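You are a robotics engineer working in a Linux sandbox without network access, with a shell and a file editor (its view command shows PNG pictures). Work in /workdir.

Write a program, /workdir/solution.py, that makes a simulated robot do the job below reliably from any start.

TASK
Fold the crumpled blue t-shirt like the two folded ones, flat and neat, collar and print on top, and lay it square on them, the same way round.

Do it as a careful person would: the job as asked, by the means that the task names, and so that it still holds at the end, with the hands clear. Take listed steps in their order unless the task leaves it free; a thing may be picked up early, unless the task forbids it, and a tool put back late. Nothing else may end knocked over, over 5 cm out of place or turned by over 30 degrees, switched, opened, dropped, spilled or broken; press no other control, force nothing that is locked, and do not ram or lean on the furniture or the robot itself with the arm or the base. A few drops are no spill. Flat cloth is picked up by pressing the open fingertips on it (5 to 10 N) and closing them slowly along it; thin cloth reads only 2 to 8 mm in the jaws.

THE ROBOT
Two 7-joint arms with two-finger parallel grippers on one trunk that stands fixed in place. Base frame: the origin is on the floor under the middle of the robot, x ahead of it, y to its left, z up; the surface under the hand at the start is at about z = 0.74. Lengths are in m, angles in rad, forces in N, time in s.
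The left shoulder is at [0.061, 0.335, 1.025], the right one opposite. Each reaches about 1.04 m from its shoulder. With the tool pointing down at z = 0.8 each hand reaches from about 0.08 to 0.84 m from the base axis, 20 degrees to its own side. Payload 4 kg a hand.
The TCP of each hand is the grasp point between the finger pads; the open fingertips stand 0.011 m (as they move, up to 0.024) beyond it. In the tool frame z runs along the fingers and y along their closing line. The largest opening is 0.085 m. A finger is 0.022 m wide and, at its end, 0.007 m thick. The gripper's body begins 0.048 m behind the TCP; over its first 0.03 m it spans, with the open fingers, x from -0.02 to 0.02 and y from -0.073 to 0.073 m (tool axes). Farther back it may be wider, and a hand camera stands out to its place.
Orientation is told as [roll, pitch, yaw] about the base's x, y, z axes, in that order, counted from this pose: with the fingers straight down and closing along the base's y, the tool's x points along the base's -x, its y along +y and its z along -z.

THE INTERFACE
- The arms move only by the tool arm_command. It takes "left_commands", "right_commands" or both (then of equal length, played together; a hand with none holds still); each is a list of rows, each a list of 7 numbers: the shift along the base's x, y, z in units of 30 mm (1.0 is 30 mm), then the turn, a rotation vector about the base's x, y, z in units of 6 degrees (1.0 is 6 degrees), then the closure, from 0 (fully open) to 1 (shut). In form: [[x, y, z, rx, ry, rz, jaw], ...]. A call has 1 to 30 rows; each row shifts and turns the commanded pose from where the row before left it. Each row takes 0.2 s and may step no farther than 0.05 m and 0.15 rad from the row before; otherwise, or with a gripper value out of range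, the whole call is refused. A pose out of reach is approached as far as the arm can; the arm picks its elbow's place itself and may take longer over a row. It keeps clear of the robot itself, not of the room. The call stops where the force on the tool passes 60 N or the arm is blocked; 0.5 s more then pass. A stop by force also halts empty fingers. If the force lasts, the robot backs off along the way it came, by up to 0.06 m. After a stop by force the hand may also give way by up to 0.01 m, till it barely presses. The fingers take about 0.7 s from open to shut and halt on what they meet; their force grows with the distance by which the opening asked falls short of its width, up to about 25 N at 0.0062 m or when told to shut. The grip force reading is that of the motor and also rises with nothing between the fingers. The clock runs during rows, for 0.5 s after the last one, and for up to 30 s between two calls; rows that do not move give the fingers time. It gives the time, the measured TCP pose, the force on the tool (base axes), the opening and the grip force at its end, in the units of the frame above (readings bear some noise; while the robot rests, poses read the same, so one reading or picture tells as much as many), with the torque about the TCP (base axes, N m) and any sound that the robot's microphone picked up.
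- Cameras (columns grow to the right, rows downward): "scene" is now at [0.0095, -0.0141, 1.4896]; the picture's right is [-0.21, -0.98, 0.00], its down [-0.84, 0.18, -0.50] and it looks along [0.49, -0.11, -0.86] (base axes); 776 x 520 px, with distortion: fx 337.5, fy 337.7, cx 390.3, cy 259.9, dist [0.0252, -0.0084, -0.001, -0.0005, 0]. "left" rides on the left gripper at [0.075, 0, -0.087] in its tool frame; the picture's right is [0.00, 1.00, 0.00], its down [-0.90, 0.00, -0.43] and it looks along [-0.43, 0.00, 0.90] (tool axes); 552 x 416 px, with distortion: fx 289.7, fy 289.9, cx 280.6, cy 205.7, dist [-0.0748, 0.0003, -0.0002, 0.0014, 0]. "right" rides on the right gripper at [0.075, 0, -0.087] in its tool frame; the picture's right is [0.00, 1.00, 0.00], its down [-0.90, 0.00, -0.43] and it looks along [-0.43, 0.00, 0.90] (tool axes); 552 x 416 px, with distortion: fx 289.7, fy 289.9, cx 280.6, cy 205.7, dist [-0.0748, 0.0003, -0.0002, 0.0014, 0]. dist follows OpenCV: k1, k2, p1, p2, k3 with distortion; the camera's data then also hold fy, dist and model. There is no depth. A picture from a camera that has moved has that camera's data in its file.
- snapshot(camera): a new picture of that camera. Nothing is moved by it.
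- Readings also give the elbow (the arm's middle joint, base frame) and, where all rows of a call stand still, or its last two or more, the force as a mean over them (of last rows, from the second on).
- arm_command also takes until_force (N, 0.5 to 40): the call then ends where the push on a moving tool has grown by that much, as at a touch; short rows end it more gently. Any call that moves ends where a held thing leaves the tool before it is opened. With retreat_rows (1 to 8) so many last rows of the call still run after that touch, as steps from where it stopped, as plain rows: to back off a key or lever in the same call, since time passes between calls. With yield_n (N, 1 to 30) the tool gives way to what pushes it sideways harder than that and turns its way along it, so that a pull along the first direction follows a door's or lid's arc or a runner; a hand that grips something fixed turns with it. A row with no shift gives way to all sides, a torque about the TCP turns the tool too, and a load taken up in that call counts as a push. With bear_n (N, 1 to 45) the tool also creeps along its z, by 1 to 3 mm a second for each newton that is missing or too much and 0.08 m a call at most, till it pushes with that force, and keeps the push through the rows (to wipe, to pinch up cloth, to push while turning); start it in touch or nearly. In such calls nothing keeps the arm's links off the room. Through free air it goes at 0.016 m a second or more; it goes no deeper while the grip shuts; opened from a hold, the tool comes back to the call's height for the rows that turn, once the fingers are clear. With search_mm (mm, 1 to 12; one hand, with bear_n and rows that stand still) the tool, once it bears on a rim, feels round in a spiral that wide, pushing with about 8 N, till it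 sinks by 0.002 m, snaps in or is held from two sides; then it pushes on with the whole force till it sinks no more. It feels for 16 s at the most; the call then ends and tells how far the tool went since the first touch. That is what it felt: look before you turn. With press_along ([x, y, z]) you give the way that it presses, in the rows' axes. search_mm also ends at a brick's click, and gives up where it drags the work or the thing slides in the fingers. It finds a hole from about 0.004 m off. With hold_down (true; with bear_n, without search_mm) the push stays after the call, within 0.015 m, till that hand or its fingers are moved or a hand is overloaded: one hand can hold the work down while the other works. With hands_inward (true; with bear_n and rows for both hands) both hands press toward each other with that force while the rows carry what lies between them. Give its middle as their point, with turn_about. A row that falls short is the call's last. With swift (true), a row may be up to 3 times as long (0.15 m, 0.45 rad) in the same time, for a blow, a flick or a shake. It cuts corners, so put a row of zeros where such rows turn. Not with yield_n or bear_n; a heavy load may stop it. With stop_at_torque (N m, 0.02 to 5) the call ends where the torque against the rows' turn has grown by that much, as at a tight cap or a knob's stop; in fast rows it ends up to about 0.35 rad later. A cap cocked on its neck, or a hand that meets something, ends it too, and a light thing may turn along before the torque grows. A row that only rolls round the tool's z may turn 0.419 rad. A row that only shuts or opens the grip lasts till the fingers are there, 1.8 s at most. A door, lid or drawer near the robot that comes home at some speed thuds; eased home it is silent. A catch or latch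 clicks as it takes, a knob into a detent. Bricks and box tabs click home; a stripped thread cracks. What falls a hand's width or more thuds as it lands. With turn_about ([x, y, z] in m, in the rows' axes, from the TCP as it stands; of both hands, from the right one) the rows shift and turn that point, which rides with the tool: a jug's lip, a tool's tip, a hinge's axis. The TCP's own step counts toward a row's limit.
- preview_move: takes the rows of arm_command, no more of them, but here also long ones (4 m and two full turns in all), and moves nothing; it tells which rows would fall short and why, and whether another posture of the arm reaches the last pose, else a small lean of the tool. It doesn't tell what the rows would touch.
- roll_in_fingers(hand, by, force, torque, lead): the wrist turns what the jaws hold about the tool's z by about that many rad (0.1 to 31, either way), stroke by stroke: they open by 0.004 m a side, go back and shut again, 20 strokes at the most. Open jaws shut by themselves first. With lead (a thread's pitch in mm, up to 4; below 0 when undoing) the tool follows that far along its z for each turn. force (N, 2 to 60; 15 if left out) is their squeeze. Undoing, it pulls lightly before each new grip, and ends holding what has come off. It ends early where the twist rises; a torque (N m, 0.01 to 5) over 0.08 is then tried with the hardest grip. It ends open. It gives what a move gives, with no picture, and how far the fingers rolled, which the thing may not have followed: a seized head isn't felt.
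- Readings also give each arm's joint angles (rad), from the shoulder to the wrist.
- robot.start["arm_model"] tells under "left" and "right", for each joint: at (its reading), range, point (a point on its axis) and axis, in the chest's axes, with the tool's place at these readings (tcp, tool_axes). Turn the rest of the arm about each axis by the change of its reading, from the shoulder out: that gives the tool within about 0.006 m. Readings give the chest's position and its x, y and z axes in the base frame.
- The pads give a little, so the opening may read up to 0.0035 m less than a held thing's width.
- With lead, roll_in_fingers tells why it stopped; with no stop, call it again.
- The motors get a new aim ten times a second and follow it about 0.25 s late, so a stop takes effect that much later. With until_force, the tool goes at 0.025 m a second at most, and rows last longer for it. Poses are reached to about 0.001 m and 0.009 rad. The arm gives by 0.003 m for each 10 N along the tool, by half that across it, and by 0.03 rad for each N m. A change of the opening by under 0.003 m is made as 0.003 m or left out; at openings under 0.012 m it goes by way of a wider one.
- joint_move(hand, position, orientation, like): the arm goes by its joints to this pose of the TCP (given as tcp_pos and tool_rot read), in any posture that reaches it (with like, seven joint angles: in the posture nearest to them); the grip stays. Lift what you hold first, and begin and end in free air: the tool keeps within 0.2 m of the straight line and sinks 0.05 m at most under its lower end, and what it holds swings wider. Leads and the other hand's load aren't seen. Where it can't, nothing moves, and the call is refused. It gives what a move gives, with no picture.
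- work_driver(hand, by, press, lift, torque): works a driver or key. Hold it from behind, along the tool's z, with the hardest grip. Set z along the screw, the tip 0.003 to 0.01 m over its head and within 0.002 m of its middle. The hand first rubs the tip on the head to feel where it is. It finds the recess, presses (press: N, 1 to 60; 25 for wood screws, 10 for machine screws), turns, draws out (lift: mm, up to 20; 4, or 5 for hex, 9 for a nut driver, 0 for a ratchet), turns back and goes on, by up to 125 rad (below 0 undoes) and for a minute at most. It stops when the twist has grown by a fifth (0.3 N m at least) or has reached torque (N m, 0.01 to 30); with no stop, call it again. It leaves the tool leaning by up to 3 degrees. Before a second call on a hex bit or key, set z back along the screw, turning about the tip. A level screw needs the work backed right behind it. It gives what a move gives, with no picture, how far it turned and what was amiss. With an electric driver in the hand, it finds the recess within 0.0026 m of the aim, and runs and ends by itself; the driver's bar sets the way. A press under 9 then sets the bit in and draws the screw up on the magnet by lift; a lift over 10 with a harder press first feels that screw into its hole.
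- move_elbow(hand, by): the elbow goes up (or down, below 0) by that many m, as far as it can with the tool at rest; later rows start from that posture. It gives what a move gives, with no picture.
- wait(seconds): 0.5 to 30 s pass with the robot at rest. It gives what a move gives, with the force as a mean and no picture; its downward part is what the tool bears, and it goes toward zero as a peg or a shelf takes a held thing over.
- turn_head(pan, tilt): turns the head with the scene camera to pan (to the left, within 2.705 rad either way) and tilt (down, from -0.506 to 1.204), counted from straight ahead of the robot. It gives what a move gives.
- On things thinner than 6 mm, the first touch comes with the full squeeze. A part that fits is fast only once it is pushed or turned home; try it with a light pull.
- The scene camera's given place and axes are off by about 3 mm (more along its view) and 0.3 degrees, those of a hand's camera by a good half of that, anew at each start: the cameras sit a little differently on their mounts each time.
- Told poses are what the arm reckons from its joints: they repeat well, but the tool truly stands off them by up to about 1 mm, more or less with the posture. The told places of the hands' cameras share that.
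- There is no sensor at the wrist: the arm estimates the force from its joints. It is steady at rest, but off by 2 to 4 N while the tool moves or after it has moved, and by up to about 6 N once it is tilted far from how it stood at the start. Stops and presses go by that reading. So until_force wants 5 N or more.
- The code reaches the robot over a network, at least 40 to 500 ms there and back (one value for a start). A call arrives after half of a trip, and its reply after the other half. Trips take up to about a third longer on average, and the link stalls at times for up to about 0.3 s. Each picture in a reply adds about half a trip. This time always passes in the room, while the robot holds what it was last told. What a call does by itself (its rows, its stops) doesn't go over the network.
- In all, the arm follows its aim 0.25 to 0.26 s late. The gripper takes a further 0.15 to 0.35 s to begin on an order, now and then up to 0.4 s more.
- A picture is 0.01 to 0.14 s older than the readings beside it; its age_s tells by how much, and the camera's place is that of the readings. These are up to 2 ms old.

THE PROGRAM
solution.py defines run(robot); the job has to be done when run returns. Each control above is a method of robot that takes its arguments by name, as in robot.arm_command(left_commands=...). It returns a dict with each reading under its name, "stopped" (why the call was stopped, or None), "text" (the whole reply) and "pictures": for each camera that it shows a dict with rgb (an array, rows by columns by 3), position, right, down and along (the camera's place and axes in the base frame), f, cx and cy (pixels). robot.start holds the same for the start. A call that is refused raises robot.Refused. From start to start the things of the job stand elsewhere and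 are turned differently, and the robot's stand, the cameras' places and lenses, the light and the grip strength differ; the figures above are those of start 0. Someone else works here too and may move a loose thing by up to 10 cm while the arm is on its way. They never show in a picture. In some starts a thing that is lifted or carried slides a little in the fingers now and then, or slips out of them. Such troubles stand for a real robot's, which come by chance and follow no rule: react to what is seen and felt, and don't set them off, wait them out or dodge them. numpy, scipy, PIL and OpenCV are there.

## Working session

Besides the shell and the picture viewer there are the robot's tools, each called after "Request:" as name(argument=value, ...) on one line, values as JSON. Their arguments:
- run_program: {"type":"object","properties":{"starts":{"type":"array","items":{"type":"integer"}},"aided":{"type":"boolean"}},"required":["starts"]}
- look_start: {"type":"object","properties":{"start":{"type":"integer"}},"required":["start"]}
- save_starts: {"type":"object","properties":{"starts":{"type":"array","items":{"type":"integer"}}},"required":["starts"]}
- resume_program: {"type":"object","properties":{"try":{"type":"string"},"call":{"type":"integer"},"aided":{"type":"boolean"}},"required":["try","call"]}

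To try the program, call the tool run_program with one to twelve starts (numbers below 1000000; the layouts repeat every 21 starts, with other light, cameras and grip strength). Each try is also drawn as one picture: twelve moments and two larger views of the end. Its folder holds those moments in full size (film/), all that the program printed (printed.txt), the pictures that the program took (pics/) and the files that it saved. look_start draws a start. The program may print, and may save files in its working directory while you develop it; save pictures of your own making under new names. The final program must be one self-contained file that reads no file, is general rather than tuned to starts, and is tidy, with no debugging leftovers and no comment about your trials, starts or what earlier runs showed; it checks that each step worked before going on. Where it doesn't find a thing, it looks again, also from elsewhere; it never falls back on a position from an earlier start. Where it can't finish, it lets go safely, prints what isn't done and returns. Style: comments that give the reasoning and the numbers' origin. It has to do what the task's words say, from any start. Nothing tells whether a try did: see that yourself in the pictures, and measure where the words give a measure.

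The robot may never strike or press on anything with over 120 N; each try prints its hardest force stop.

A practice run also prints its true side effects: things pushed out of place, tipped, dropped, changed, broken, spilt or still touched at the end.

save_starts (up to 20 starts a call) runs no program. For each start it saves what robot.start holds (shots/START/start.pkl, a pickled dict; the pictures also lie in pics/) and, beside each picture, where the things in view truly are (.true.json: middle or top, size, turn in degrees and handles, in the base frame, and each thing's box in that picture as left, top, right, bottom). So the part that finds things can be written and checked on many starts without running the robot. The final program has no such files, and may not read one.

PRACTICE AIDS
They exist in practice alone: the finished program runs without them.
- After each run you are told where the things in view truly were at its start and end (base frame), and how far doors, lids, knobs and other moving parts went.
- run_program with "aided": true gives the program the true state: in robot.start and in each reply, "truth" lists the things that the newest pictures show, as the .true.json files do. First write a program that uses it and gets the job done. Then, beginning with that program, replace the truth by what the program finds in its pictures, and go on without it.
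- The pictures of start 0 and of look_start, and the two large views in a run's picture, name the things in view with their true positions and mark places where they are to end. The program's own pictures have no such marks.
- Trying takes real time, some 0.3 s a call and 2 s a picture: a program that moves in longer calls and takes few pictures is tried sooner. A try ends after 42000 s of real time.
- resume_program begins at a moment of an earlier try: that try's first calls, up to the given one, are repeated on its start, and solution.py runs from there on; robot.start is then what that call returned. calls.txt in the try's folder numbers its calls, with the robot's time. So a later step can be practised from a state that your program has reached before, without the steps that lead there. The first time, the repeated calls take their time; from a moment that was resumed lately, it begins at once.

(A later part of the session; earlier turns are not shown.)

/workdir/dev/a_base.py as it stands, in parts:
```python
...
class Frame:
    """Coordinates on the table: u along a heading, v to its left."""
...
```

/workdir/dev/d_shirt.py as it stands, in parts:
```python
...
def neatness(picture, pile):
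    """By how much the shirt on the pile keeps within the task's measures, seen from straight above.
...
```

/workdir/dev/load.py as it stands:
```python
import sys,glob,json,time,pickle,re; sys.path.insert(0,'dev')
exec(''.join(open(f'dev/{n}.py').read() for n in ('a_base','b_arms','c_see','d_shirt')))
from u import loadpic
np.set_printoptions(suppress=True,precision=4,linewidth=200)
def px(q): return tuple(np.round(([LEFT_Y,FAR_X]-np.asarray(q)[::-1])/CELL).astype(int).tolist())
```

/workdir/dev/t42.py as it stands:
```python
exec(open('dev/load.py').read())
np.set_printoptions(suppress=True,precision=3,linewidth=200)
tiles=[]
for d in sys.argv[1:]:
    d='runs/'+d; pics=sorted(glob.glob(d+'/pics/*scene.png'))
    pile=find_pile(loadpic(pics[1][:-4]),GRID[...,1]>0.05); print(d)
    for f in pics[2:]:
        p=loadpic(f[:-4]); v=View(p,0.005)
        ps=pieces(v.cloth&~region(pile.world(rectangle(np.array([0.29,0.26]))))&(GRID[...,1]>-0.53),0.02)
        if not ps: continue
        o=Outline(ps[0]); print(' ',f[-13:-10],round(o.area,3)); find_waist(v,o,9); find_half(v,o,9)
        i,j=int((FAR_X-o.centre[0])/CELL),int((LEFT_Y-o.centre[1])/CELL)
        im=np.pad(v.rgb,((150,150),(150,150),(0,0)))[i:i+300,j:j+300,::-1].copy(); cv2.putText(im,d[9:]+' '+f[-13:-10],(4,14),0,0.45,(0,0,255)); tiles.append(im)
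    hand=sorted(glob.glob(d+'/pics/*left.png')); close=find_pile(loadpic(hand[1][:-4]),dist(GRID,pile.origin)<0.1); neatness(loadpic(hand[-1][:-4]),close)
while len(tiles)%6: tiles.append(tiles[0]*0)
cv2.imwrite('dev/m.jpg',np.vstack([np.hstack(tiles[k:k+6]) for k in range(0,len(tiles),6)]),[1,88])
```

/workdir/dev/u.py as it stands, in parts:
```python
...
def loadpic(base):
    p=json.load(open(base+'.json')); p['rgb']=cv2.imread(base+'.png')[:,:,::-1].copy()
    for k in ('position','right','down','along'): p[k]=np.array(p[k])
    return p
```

Request:
run_program(starts=[126004,147020,157509,168001])

```text
start 126004: the program ran to its end; ended at 474 s after 171 calls; force stops 0; side effects: none; picture: runs/038_start126004/film.png
truly, at the start (base frame, m): blue t-shirt middle [0.563, -0.118, 0.765], its own corners (two of the hem, then the upper outer ends) [[0.497, -0.128, 0.742], [0.565, -0.143, 0.767], [0.53, -0.041, 0.741], [0.552, -0.197, 0.741]], the middle of its top edge [0.624, -0.037, 0.741], 21% lying open; folded blue t-shirt middle [0.715, 0.195, 0.771], turned -109.0 degrees; folded blue t-shirt middle [0.71, 0.19, 0.75], turned -112.0 degrees
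truly, at the end (base frame, m): blue t-shirt middle [0.712, 0.198, 0.792], its own corners (two of the hem, then the upper outer ends) [[0.802, 0.208, 0.783], [0.776, 0.145, 0.793], [0.758, 0.23, 0.795], [0.73, 0.159, 0.783]], the middle of its top edge [0.82, 0.147, 0.782], 31% lying open; folded blue t-shirt middle [0.715, 0.195, 0.771], turned -109.0 degrees; folded blue t-shirt middle [0.71, 0.19, 0.75], turned -112.0 degrees
The shirt is on the pile, with 6 mm to spare.
Setback: the cloth is not in the fingers
Setback: the cloth is not in the fingers
The shirt is on the pile, with 10 mm to spare.

start 147020: the program ran to its end; ended at 514 s after 193 calls; force stops 0; side effects: none; picture: runs/038_start147020/film.png
truly, at the start (base frame, m): blue t-shirt middle [0.609, -0.072, 0.765], its own corners (two of the hem, then the upper outer ends) [[0.541, -0.072, 0.742], [0.607, -0.097, 0.767], [0.589, 0.009, 0.741], [0.585, -0.149, 0.741]], the middle of its top edge [0.682, -0.002, 0.741], 21% lying open; folded blue t-shirt middle [0.669, 0.239, 0.771], turned -61.0 degrees; folded blue t-shirt middle [0.671, 0.228, 0.75], turned -64.0 degrees
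truly, at the end (base frame, m): blue t-shirt middle [0.666, 0.233, 0.793], its own corners (two of the hem, then the upper outer ends) [[0.7, 0.262, 0.787], [0.766, 0.231, 0.785], [0.689, 0.28, 0.792], [0.733, 0.231, 0.783]], the middle of its top edge [0.777, 0.292, 0.778], 31% lying open; folded blue t-shirt middle [0.669, 0.239, 0.771], turned -61.0 degrees; folded blue t-shirt middle [0.671, 0.228, 0.75], turned -64.0 degrees
Setback: the cloth is not in the fingers
The shirt is on the pile, with 9 mm to spare.

start 157509: the program ran to its end; ended at 166 s after 63 calls; force stops 0; side effects: none; picture: runs/038_start157509/film.png
truly, at the start (base frame, m): blue t-shirt middle [0.516, -0.107, 0.765], its own corners (two of the hem, then the upper outer ends) [[0.454, -0.081, 0.742], [0.505, -0.129, 0.767], [0.527, -0.024, 0.741], [0.466, -0.169, 0.741]], the middle of its top edge [0.61, -0.068, 0.741], 21% lying open; folded blue t-shirt middle [0.442, 0.222, 0.771], turned -75.0 degrees; folded blue t-shirt middle [0.444, 0.22, 0.75], turned -78.0 degrees
truly, at the end (base frame, m): blue t-shirt middle [0.444, 0.225, 0.792], its own corners (two of the hem, then the upper outer ends) [[0.525, 0.264, 0.783], [0.525, 0.192, 0.787], [0.468, 0.238, 0.8], [0.461, 0.205, 0.783]], the middle of its top edge [0.568, 0.254, 0.78], 31% lying open; folded blue t-shirt middle [0.442, 0.222, 0.771], turned -75.0 degrees; folded blue t-shirt middle [0.444, 0.22, 0.75], turned -78.0 degrees
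The shirt is on the pile, with 12 mm to spare.

start 168001: the program ran to its end; ended at 177 s after 67 calls; force stops 0; side effects: none; picture: runs/038_start168001/film.png
truly, at the start (base frame, m): blue t-shirt middle [0.452, -0.089, 0.765], its own corners (two of the hem, then the upper outer ends) [[0.386, -0.1, 0.742], [0.454, -0.114, 0.767], [0.418, -0.012, 0.741], [0.442, -0.168, 0.741]], the middle of its top edge [0.512, -0.007, 0.741], 21% lying open; folded blue t-shirt middle [0.529, 0.222, 0.771], turned -100.0 degrees; folded blue t-shirt middle [0.525, 0.21, 0.75], turned -103.0 degrees
truly, at the end (base frame, m): blue t-shirt middle [0.52, 0.224, 0.793], its own corners (two of the hem, then the upper outer ends) [[0.592, 0.206, 0.783], [0.594, 0.176, 0.789], [0.565, 0.241, 0.792], [0.537, 0.188, 0.783]], the middle of its top edge [0.642, 0.197, 0.784], 31% lying open; folded blue t-shirt middle [0.529, 0.222, 0.771], turned -100.0 degrees; folded blue t-shirt middle [0.525, 0.21, 0.75], turned -103.0 degrees
The shirt is on the pile, with 8 mm to spare.
```

```bash
cd /workdir && cat > dev/t52.py <<'EOF'
"""Margins of the last hand picture in the pile's true frame."""
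exec(open('dev/fin.py').read().split('rows=[]')[0])
for a in sys.argv[1:]:
    k,x,y,t=a.split(','); d='runs/'+k; true=Frame((float(x),float(y)),np.radians(float(t)+90))
    hand=sorted(glob.glob(d+'/pics/*left.png')); print(k,end=' '); neatness(loadpic(hand[-1][:-4]),true)
EOF
python3 dev/t52.py 038_start126004,0.715,0.195,-109 038_start147020,0.669,0.239,-61 038_start157509,0.442,0.222,-75 038_start168001,0.529,0.222,-100; python3 dev/fin.py 038
```

```text
038_start126004 packet u -0.112 0.126 v -0.095 0.104 wheel [ 0.0201 -0.0027] margins [15 45 15 22 23 10 13 18 24 12 16 15]
038_start147020 packet u -0.118 0.125 v -0.107 0.097 wheel [ 0.0273 -0.0005] margins [ 9 52  8 25 22  9 15 20 12  9 22 13]
038_start157509 packet u -0.108 0.128 v -0.097 0.103 wheel [0.0162 0.0032] margins [14 41 19 22 18 14 11 20 22 13 16 14]
038_start168001 packet u -0.12 0.123 v -0.096 0.098 wheel [0.0157 0.0022] margins [11 41 19 23 20  9 17 18 23 14 21 14]
```

View /workdir/dev/m.jpg

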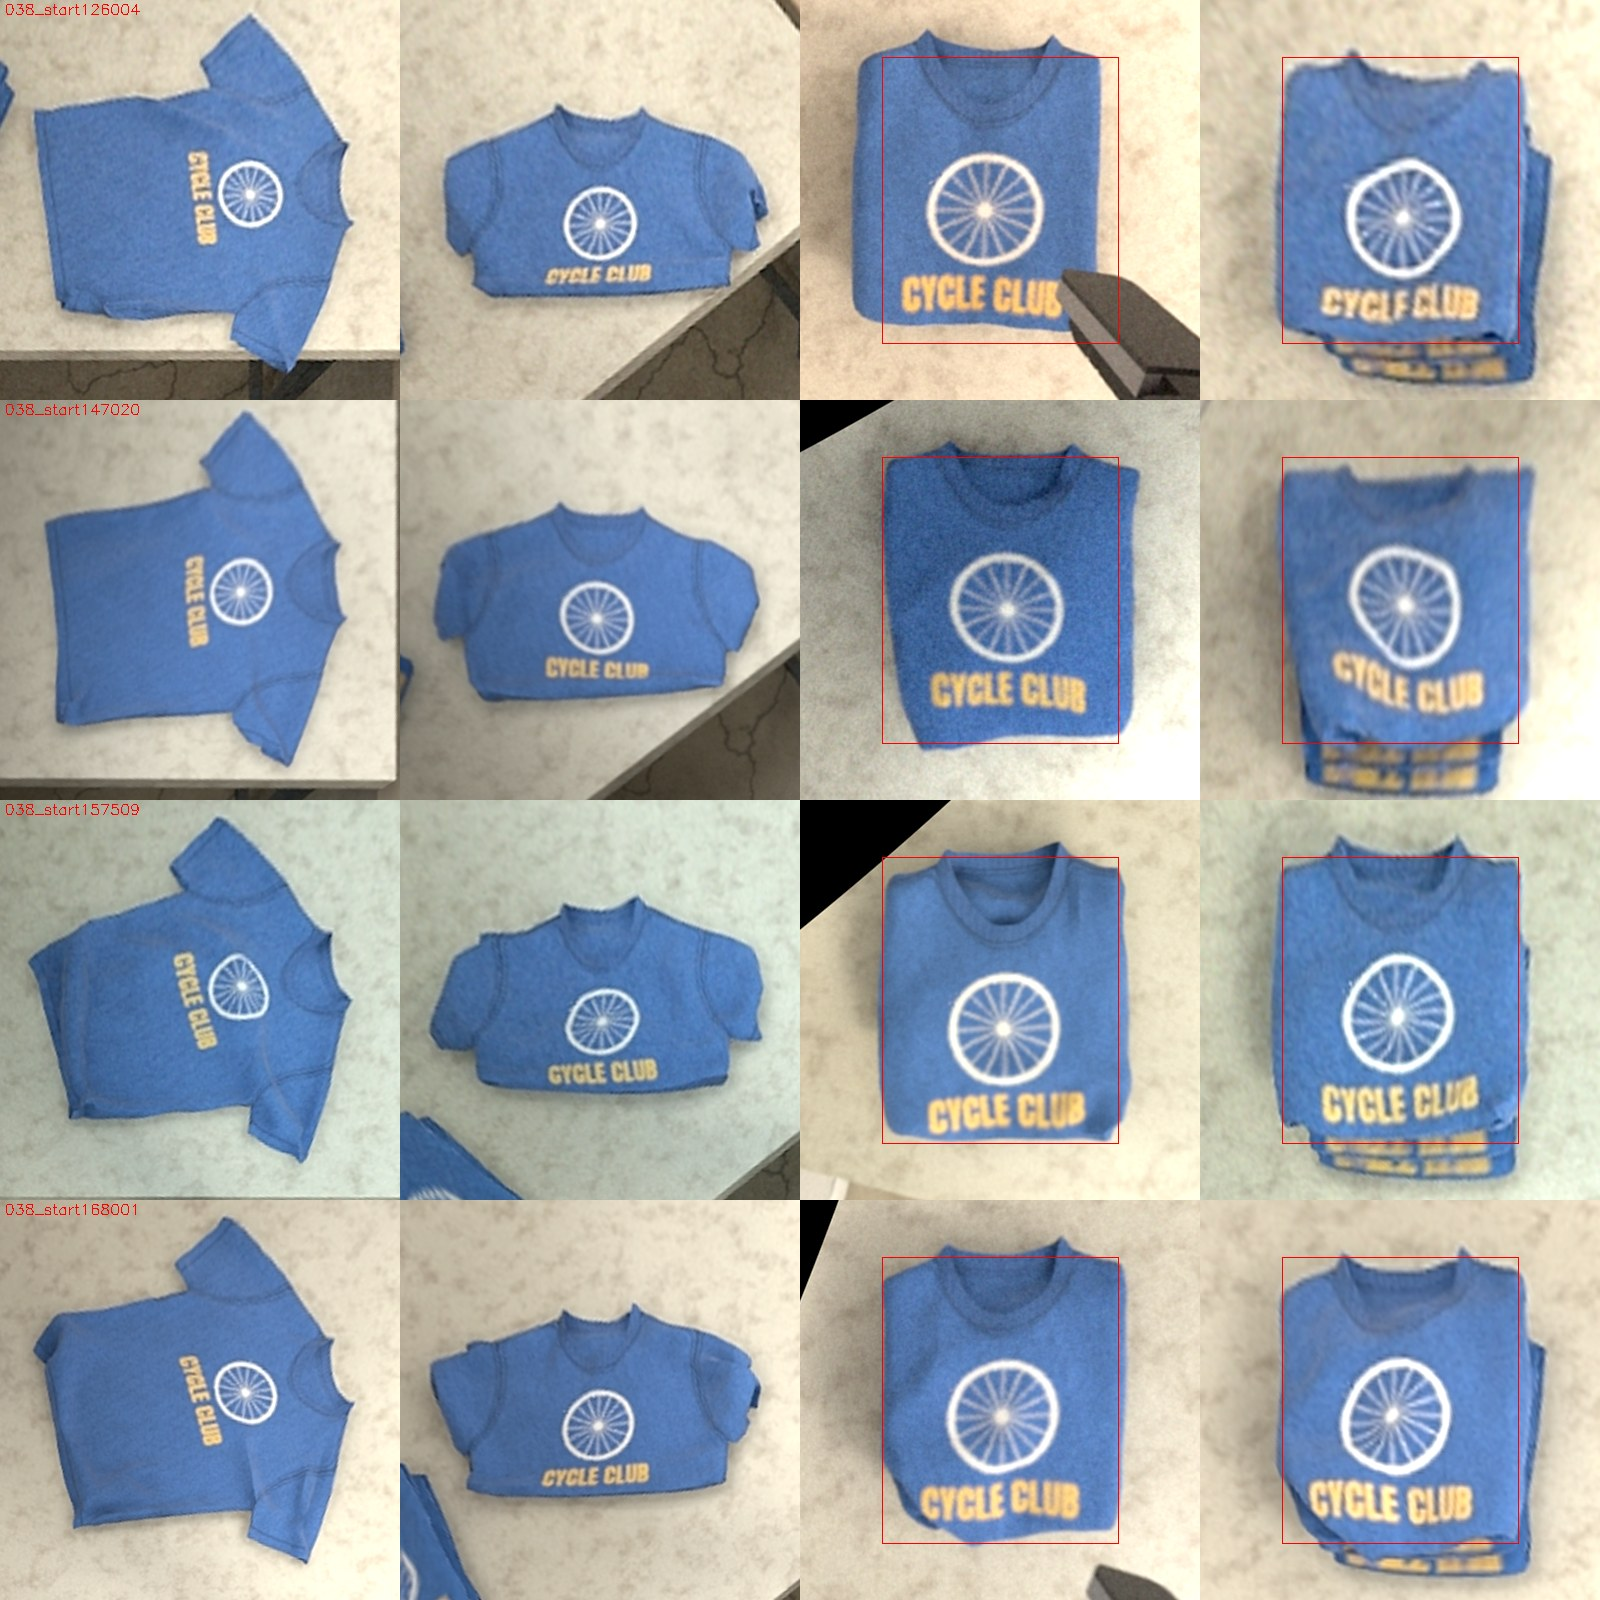

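```bash
cd /workdir && python3 dev/t42.py 038_start147020 2>&1 | cut -c1-170 | tail -50; cp dev/m.jpg dev/m1.jpg; python3 dev/t42.py 038_start126004 2>&1 | cut -c1-170 | tail -40; cp dev/m.jpg dev/m2.jpg; head -c 1500 runs/038_start147020/calls.txt
```

```text
runs/038_start147020
  012 0.033
  013 0.033
  019 0.033
  025 0.049
  033 0.069
  035 0.066
  043 0.119
  049 0.114
  067 0.117
waist [[0.41237245721134774, -0.2289886884025481], [0.6901841894671729, -0.27359332338775016]] 80.9 seen [ 0.281  0.117  0.004  0.003  0.08  -0.013  0.061] error 7.5
  082 0.119
waist [[0.43148555855065646, -0.23905059273711698], [0.7062138823700133, -0.26964099312487694]] 83.6 seen [ 0.276  0.119  0.006  0.003  0.083 -0.011  0.075] error 8.4
  093 0.142
waist [[0.5259631365754822, -0.27608285412366634], [0.8123558915118343, -0.21786366594865936]] 101.5 seen [ 0.292  0.142  0.001  0.002  0.076 -0.002  0.008] error 2.0
  114 0.072
half [ 0.451 -0.039] -40.3 seen [0.068 0.007 0.22  0.05  0.002 0.17  0.176 0.164] error 60.8 area 0.0718
  120 0.046
  128 0.067
half [ 0.756 -0.177] -42.5 seen [ 0.071  0.021  0.227  0.021 -0.044  0.079  0.163  0.176] error 34.4 area 0.0672
  130 0.064
half [ 0.757 -0.181] -45.2 seen [ 0.065  0.02   0.216  0.023 -0.051  0.051  0.184  0.172] error 57.2 area 0.064
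  140 0.058
  143 0.056
  158 0.054
  161 0.06
  169 0.113
  171 0.107
  186 0.132
waist [[0.7245343878116756, -0.1796622777182294], [0.44750421740101043, -0.20095795299914346]] -85.6 seen [ 0.278  0.132  0.003  0.003  0.07   0.012 -0.01 ] error 3.2
  196 0.078
half [ 0.434 -0.046] -34.4 seen [ 0.1    0.002  0.235 -0.012  0.011  0.1    0.163  0.157] error 5.8 area 0.0776
  200 0.066
packet u -0.121 0.121 v -0.111 0.094 wheel [ 0.024 -0.004] margins [ 9 49 11 21 18 10 18 20  9  9 25 13]
runs/038_start126004
  014 0.033
  015 0.033
  021 0.062
  030 0.104
  032 0.092
  039 0.126
waist [[0.7409993093990527, -0.13041401964159524], [0.4757992715450145, -0.2105054806050683]] -73.2 seen [ 0.277  0.126  0.002  0.003  0.078 -0.008  0.014] error 1.6
  051 0.075
half [ 0.469 -0.1  ] -35.5 seen [ 0.085  0.004  0.227 -0.015  0.001  0.091  0.162  0.162] error 2.2 area 0.0752
  058 0.082
  098 0.035
  101 0.034
  104 0.034
  107 0.04
  113 0.069
  115 0.064
  123 0.058
  126 0.055
  138 0.098
half [ 0.719 -0.381] 74.1 seen [ 0.118  0.026  0.292 -0.035 -0.06   0.238  0.115  0.122] error 283.6 area 0.0983
  142 0.053
  147 0.104
  149 0.1
  157 0.141
  167 0.142
waist [[0.7302461551671209, -0.1722629622877376], [0.45401786292799684, -0.19964604820378246]] -84.3 seen [ 0.278  0.142  0.002  0.002  0.08   0.005 -0.001] error 1.4
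  176 0.076
half [ 0.474 -0.091] -37.2 seen [ 0.09   0.003  0.231 -0.005  0.007  0.105  0.157  0.164] error 2.1 area 0.0764
  181 0.065
packet u -0.117 0.121 v -0.1 0.099 wheel [ 0.015 -0.007] margins [15 40 20 18 23 10 18 19 20 13 21 15]
1 7.9 s joint_move
2 17.4 s joint_move
3 18.5 s turn_head
4 18.6 s snapshot
5 20.4 s arm_command
6 21.3 s arm_command
7 21.3 s snapshot
8 22.7 s arm_command
9 23.5 s arm_command
10 23.9 s snapshot
11 24.3 s snapshot
12 26.5 s arm_command
13 29.0 s arm_command
14 31.4 s arm_command
15 33.1 s arm_command
16 33.2 s snapshot
17 35.4 s arm_command
18 38.0 s arm_command
19 40.1 s arm_command
20 44.4 s arm_command
21 44.5 s snapshot
22 52.1 s arm_command
23 54.8 s arm_command
24 57.0 s arm_command
25 59.8 s arm_command
26 63.6 s arm_command
27 63.7 s snapshot
28 65.9 s arm_command
29 66.0 s snapshot
30 70.3 s arm_command
31 73.2 s arm_command
32 74.8 s arm_command
33 76.8 s arm_command
34 80.3 s arm_command
35 80.4 s snapshot
36 83.7 s arm_command
37 85.2 s move_elbow
38 86.8 s arm_command
39 89.0 s joint_move
40 89.1 s snapshot
41 92.1 s arm_command
42 99.3 s arm_command
43 105.2 s arm_command
44 106.7 s arm_command
45 110.3 s arm_command
46 111.5 s move_elbow
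47 114.8 s arm_command
48 119.2 s arm_command
49 122.2 s arm_command
50 123.5 s arm_command
51 125.2 s arm_command
52 127.2 s joint_move
53 127.3 s snapshot
54 130.5 s arm_command
55 137.5 s arm_command
56 144.9 s arm_command
57 146.8 s arm_command
58 151.3 s arm_command
59 156.1 s arm_command
60 159.5 s arm_command
61 161.1 s arm_command
62 163.0 s joint_move
63 165.3 s joint_move
64 165.3 s snapshot
65 168.2 s arm_command
66 175.4 s arm_command
67 177.5 s arm_command
68 182.4 s arm_command
69 187.4 s arm_command
70 190.9 s 
```

View /workdir/dev/m1.jpg

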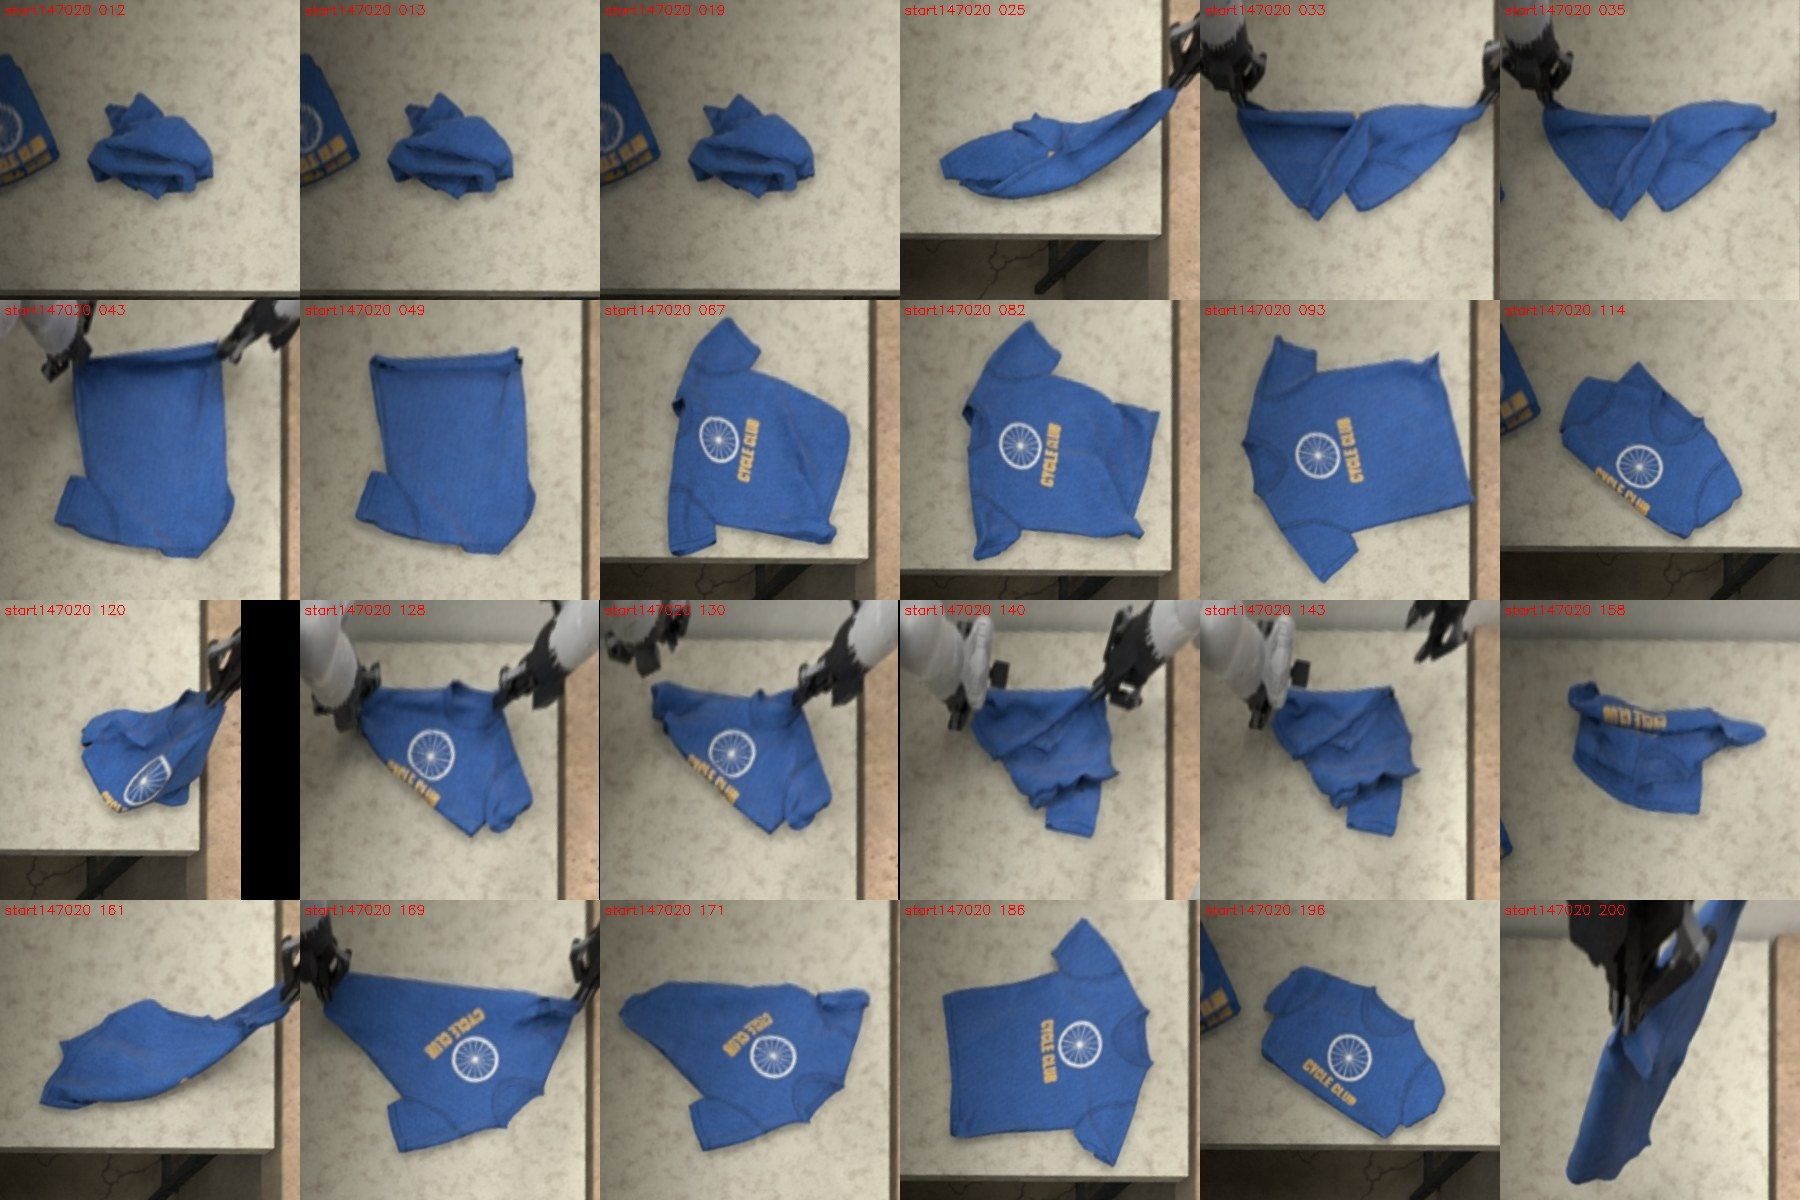

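View /workdir/dev/m2.jpg

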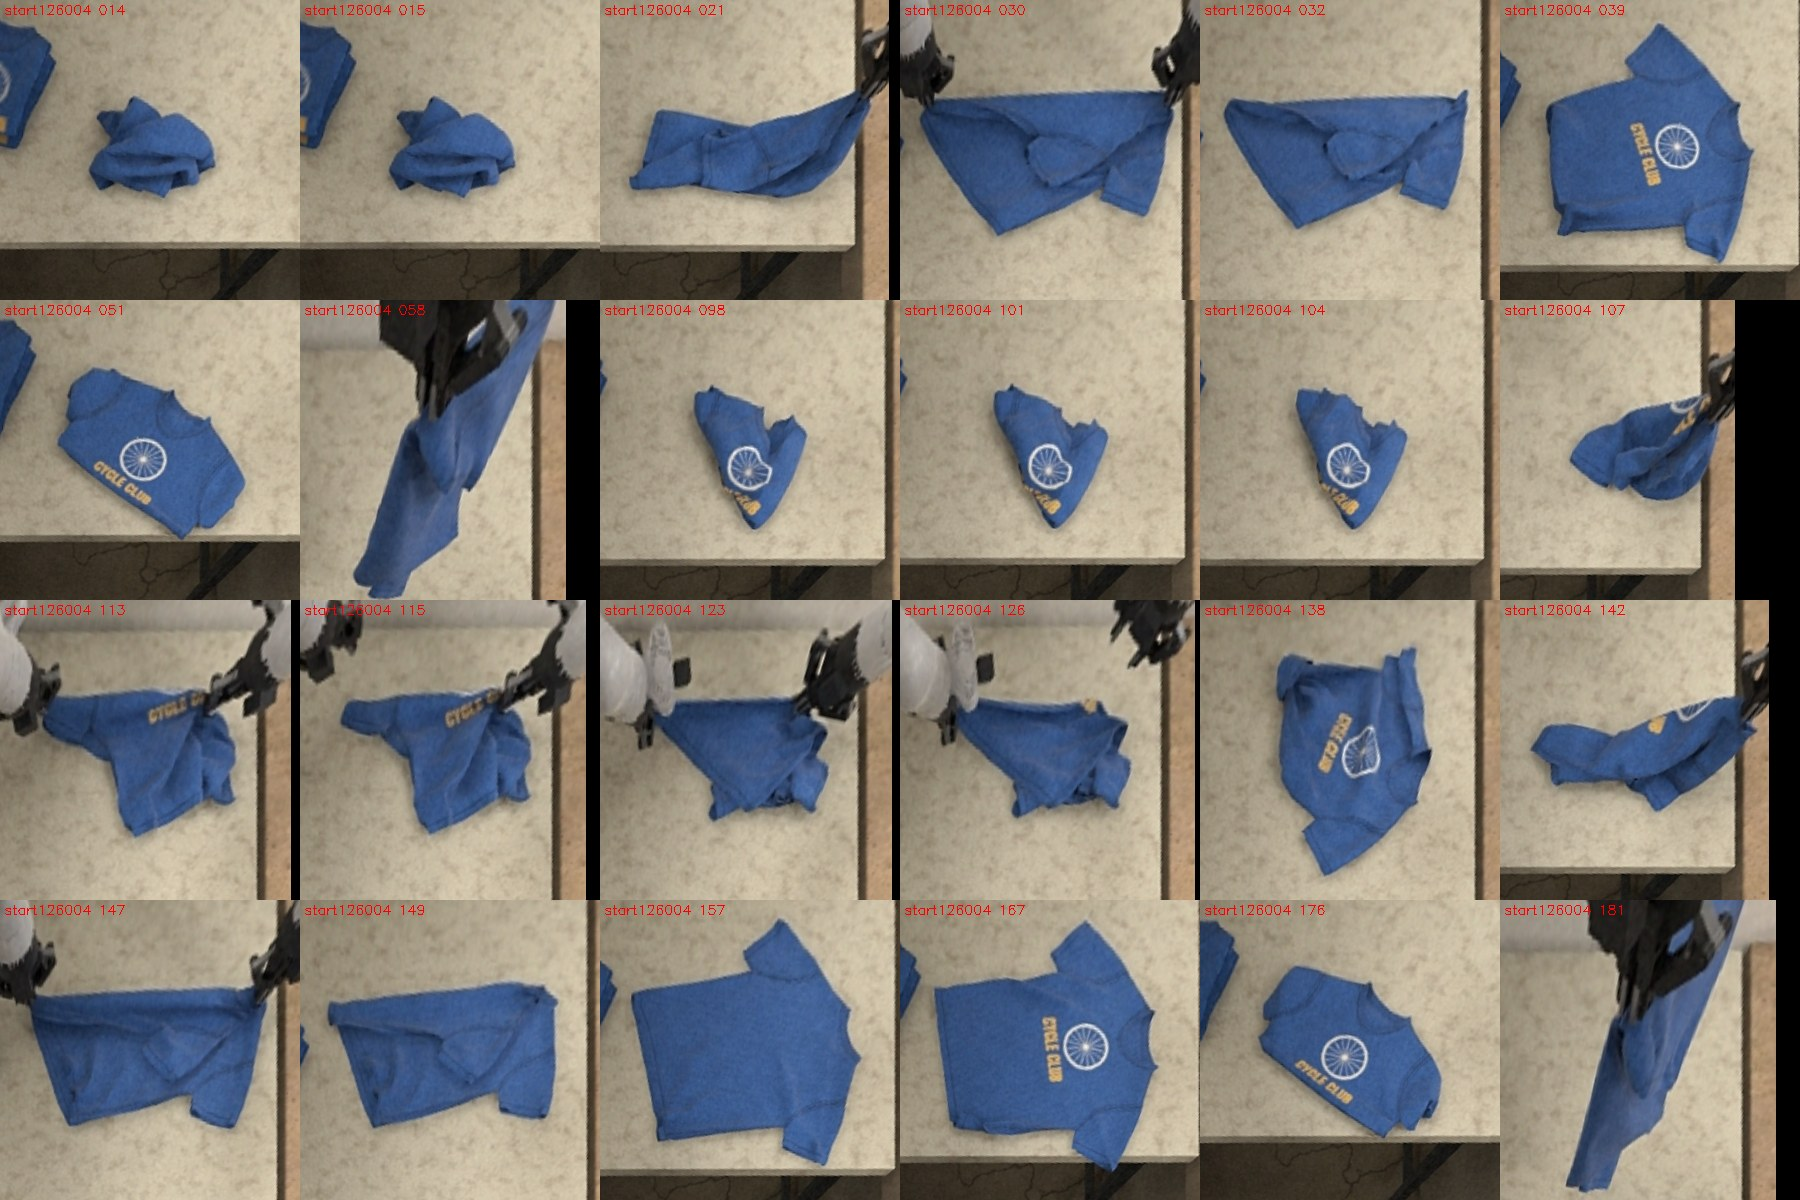

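Request:
run_program(starts=[178503,189002,199506,220508])

```text
start 178503: the program ran to its end; ended at 189 s after 62 calls; force stops 0; side effects: none; picture: runs/039_start178503/film.png
truly, at the start (base frame, m): blue t-shirt middle [0.5, -0.101, 0.765], its own corners (two of the hem, then the upper outer ends) [[0.438, -0.127, 0.742], [0.508, -0.124, 0.767], [0.449, -0.035, 0.741], [0.509, -0.18, 0.741]], the middle of its top edge [0.538, -0.007, 0.741], 20% lying open; folded blue t-shirt middle [0.495, 0.255, 0.771], turned -86.0 degrees; folded blue t-shirt middle [0.497, 0.249, 0.75], turned -88.0 degrees
truly, at the end (base frame, m): blue t-shirt middle [0.491, 0.257, 0.792], its own corners (two of the hem, then the upper outer ends) [[0.578, 0.289, 0.783], [0.569, 0.236, 0.783], [0.525, 0.277, 0.79], [0.499, 0.226, 0.782]], the middle of its top edge [0.61, 0.269, 0.784], 30% lying open; folded blue t-shirt middle [0.496, 0.255, 0.771], turned -86.0 degrees; folded blue t-shirt middle [0.497, 0.249, 0.75], turned -88.0 degrees
The shirt is on the pile, with 11 mm to spare.

start 189002: the program ran to its end; ended at 194 s after 65 calls; force stops 0; side effects: none; picture: runs/039_start189002/film.png
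truly, at the start (base frame, m): blue t-shirt middle [0.54, -0.086, 0.765], its own corners (two of the hem, then the upper outer ends) [[0.478, -0.059, 0.742], [0.529, -0.108, 0.767], [0.552, -0.003, 0.741], [0.489, -0.147, 0.741]], the middle of its top edge [0.634, -0.048, 0.741], 20% lying open; folded blue t-shirt middle [0.528, 0.2, 0.771], turned -93.0 degrees; folded blue t-shirt middle [0.526, 0.188, 0.75], turned -96.0 degrees
truly, at the end (base frame, m): blue t-shirt middle [0.51, 0.204, 0.794], its own corners (two of the hem, then the upper outer ends) [[0.578, 0.191, 0.783], [0.592, 0.147, 0.789], [0.567, 0.228, 0.794], [0.504, 0.174, 0.782]], the middle of its top edge [0.631, 0.202, 0.783], 29% lying open; folded blue t-shirt middle [0.528, 0.2, 0.771], turned -93.0 degrees; folded blue t-shirt middle [0.526, 0.188, 0.75], turned -96.0 degrees
The shirt is on the pile, with 12 mm to spare.

start 199506: the program ran to its end; ended at 169 s after 65 calls; force stops 0; side effects: none; picture: runs/039_start199506/film.png
truly, at the start (base frame, m): blue t-shirt middle [0.49, -0.108, 0.765], its own corners (two of the hem, then the upper outer ends) [[0.425, -0.123, 0.742], [0.494, -0.133, 0.767], [0.453, -0.034, 0.741], [0.484, -0.188, 0.741]], the middle of its top edge [0.546, -0.023, 0.741], 21% lying open; folded blue t-shirt middle [0.516, 0.215, 0.771], turned -114.0 degrees; folded blue t-shirt middle [0.51, 0.213, 0.75], turned -116.0 degrees
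truly, at the end (base frame, m): blue t-shirt middle [0.502, 0.223, 0.792], its own corners (two of the hem, then the upper outer ends) [[0.57, 0.2, 0.783], [0.56, 0.165, 0.793], [0.546, 0.227, 0.79], [0.489, 0.193, 0.783]], the middle of its top edge [0.625, 0.171, 0.785], 31% lying open; folded blue t-shirt middle [0.516, 0.215, 0.771], turned -114.0 degrees; folded blue t-shirt middle [0.51, 0.213, 0.75], turned -116.0 degrees
The shirt is on the pile, with 10 mm to spare.

start 220508: the program ran to its end; ended at 169 s after 62 calls; force stops 0; side effects: none; picture: runs/039_start220508/film.png
truly, at the start (base frame, m): blue t-shirt middle [0.517, -0.111, 0.765], its own corners (two of the hem, then the upper outer ends) [[0.453, -0.089, 0.742], [0.507, -0.134, 0.767], [0.523, -0.028, 0.741], [0.47, -0.176, 0.741]], the middle of its top edge [0.608, -0.068, 0.741], 21% lying open; folded blue t-shirt middle [0.634, 0.236, 0.771], turned -109.0 degrees; folded blue t-shirt middle [0.628, 0.231, 0.75], turned -112.0 degrees
truly, at the end (base frame, m): blue t-shirt middle [0.624, 0.236, 0.792], its own corners (two of the hem, then the upper outer ends) [[0.689, 0.211, 0.783], [0.672, 0.16, 0.793], [0.667, 0.241, 0.792], [0.631, 0.2, 0.783]], the middle of its top edge [0.745, 0.194, 0.783], 31% lying open; folded blue t-shirt middle [0.634, 0.236, 0.771], turned -109.0 degrees; folded blue t-shirt middle [0.628, 0.231, 0.75], turned -112.0 degrees
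The shirt is on the pile, with 10 mm to spare.
```

```bash
cd /workdir && cmp solution.py dev/final_038.py && echo same && python3 dev/t52.py 039_start178503,0.496,0.255,-86 039_start189002,0.528,0.2,-93 039_start199506,0.516,0.215,-114 039_start220508,0.634,0.236,-109; python3 dev/fin.py 039; ls runs | tail -6
```

```text
same
039_start178503 packet u -0.107 0.122 v -0.093 0.104 wheel [0.0112 0.0036] margins [17 36 24 21 18 12 18 19 23 14 15 13]
039_start189002 packet u -0.121 0.114 v -0.093 0.098 wheel [0.0056 0.007 ] margins [19 31 29 18 18 12 24 12 24 14 21 12]
039_start199506 packet u -0.122 0.119 v -0.094 0.102 wheel [0.0073 0.0034] margins [13 32 28 22 17  9 21 18 24 14 17 11]
039_start220508 packet u -0.122 0.121 v -0.101 0.094 wheel [ 0.0062 -0.0022] margins [11 31 29 23 17 11 19 17 19 14 24 15]
038_start157509
038_start168001
039_start178503
039_start189002
039_start199506
039_start220508
```

View /workdir/dev/m.jpg

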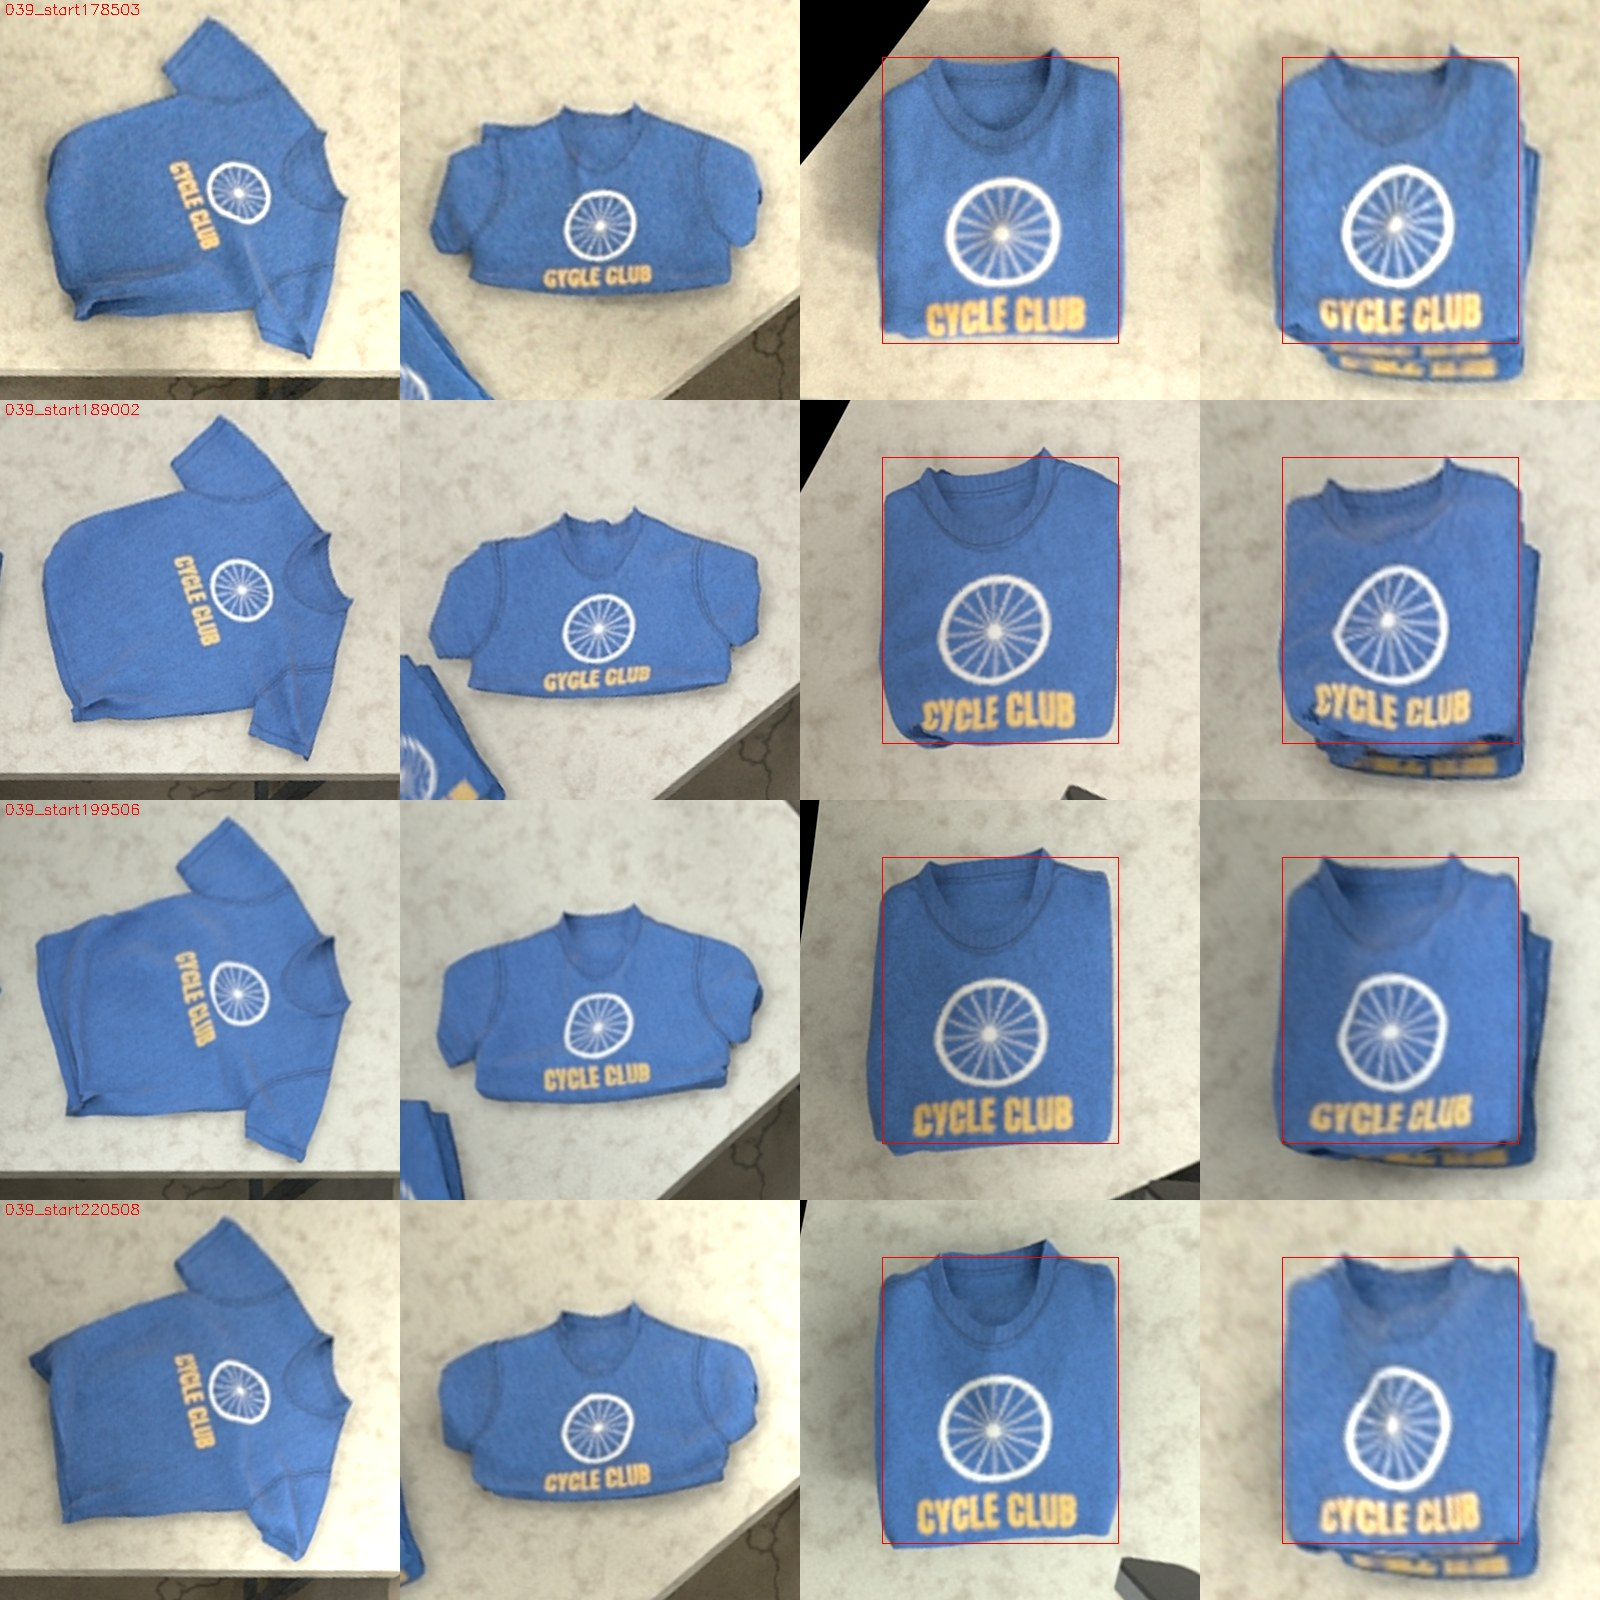

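Request:
run_program(starts=[231010,241511,252013])

```text
start 231010: the program ran to its end; ended at 178 s after 64 calls; force stops 0; side effects: none; picture: runs/040_start231010/film.png
truly, at the start (base frame, m): blue t-shirt middle [0.421, -0.102, 0.765], its own corners (two of the hem, then the upper outer ends) [[0.354, -0.093, 0.742], [0.416, -0.127, 0.767], [0.411, -0.019, 0.741], [0.388, -0.175, 0.741]], the middle of its top edge [0.502, -0.041, 0.741], 21% lying open; folded blue t-shirt middle [0.514, 0.225, 0.771], turned -59.0 degrees; folded blue t-shirt middle [0.516, 0.214, 0.75], turned -62.0 degrees
truly, at the end (base frame, m): blue t-shirt middle [0.512, 0.223, 0.793], its own corners (two of the hem, then the upper outer ends) [[0.581, 0.277, 0.783], [0.587, 0.226, 0.788], [0.524, 0.249, 0.795], [0.553, 0.21, 0.783]], the middle of its top edge [0.615, 0.278, 0.782], 30% lying open; folded blue t-shirt middle [0.514, 0.225, 0.771], turned -59.0 degrees; folded blue t-shirt middle [0.516, 0.214, 0.75], turned -62.0 degrees
The shirt is on the pile, with 14 mm to spare.

start 241511: the program ran to its end; ended at 180 s after 67 calls; force stops 0; side effects: none; picture: runs/040_start241511/film.png
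truly, at the start (base frame, m): blue t-shirt middle [0.453, -0.076, 0.765], its own corners (two of the hem, then the upper outer ends) [[0.386, -0.065, 0.742], [0.447, -0.1, 0.767], [0.445, 0.007, 0.741], [0.418, -0.148, 0.741]], the middle of its top edge [0.535, -0.017, 0.741], 21% lying open; folded blue t-shirt middle [0.471, 0.179, 0.771], turned -83.0 degrees; folded blue t-shirt middle [0.473, 0.174, 0.75], turned -86.0 degrees
truly, at the end (base frame, m): blue t-shirt middle [0.459, 0.174, 0.791], its own corners (two of the hem, then the upper outer ends) [[0.539, 0.185, 0.783], [0.564, 0.151, 0.783], [0.49, 0.201, 0.79], [0.461, 0.14, 0.782]], the middle of its top edge [0.582, 0.192, 0.792], 30% lying open; folded blue t-shirt middle [0.471, 0.179, 0.771], turned -83.0 degrees; folded blue t-shirt middle [0.473, 0.174, 0.75], turned -86.0 degrees
The shirt is on the pile, with 11 mm to spare.

start 252013: the program ran to its end; ended at 182 s after 66 calls; force stops 0; side effects: none; picture: runs/040_start252013/film.png
truly, at the start (base frame, m): blue t-shirt middle [0.476, -0.107, 0.765], its own corners (two of the hem, then the upper outer ends) [[0.408, -0.104, 0.742], [0.473, -0.132, 0.767], [0.459, -0.025, 0.741], [0.449, -0.183, 0.741]], the middle of its top edge [0.551, -0.039, 0.741], 20% lying open; folded blue t-shirt middle [0.569, 0.189, 0.771], turned -69.0 degrees; folded blue t-shirt middle [0.571, 0.183, 0.75], turned -72.0 degrees
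truly, at the end (base frame, m): blue t-shirt middle [0.553, 0.186, 0.791], its own corners (two of the hem, then the upper outer ends) [[0.625, 0.232, 0.783], [0.662, 0.154, 0.788], [0.563, 0.22, 0.791], [0.597, 0.173, 0.783]], the middle of its top edge [0.66, 0.221, 0.786], 30% lying open; folded blue t-shirt middle [0.569, 0.189, 0.771], turned -69.0 degrees; folded blue t-shirt middle [0.571, 0.183, 0.75], turned -72.0 degrees
The shirt is on the pile, with 8 mm to spare.
```

```bash
cd /workdir && cmp solution.py dev/final_038.py && cmp solution.py runs/040_start252013/solution.py && echo same && python3 dev/t52.py 040_start231010,0.514,0.225,-59 040_start241511,0.471,0.179,-83 040_start252013,0.569,0.189,-69; python3 dev/fin.py 040; echo ---; grep -nE "open\(|pickle|truth|#DEV|imwrite|np\.(save|load)" solution.py; grep -n "^import\|^from\|print(" solution.py
```

```text
same
040_start231010 packet u -0.108 0.12 v -0.098 0.1 wheel [0.0157 0.0064] margins [16 41 19 19 19 14 20 19 22 15 20 14]
040_start241511 packet u -0.12 0.116 v -0.104 0.094 wheel [-0.003  -0.0032] margins [17 22 38 22 19 10 24 18 16 15 24 14]
040_start252013 packet u -0.123 0.105 v -0.095 0.104 wheel [-0.0018  0.0073] margins [15 23 37 18 17  8 15 18 24 15 16 14]
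---
16:import collections
17:import itertools
19:import cv2
20:import numpy as np
21:from scipy import ndimage as ndi
22:from scipy.spatial import cKDTree
23:from scipy.spatial.distance import cdist
24:from scipy.spatial.transform import Rotation
244:            print("Refused:", reason)
467:def find_print(view, within):
488:        badge = find_print(view, within)
535:    badge = find_print(view, outline.mask)
845:        badge = find_print(self.view, shirt.mask)
1086:        print(f"The shirt is on the pile, with {1000 * margin:.0f} mm to spare.")
1109:                print("Setback:", trouble)
1119:        print("Not done:", reason)
```

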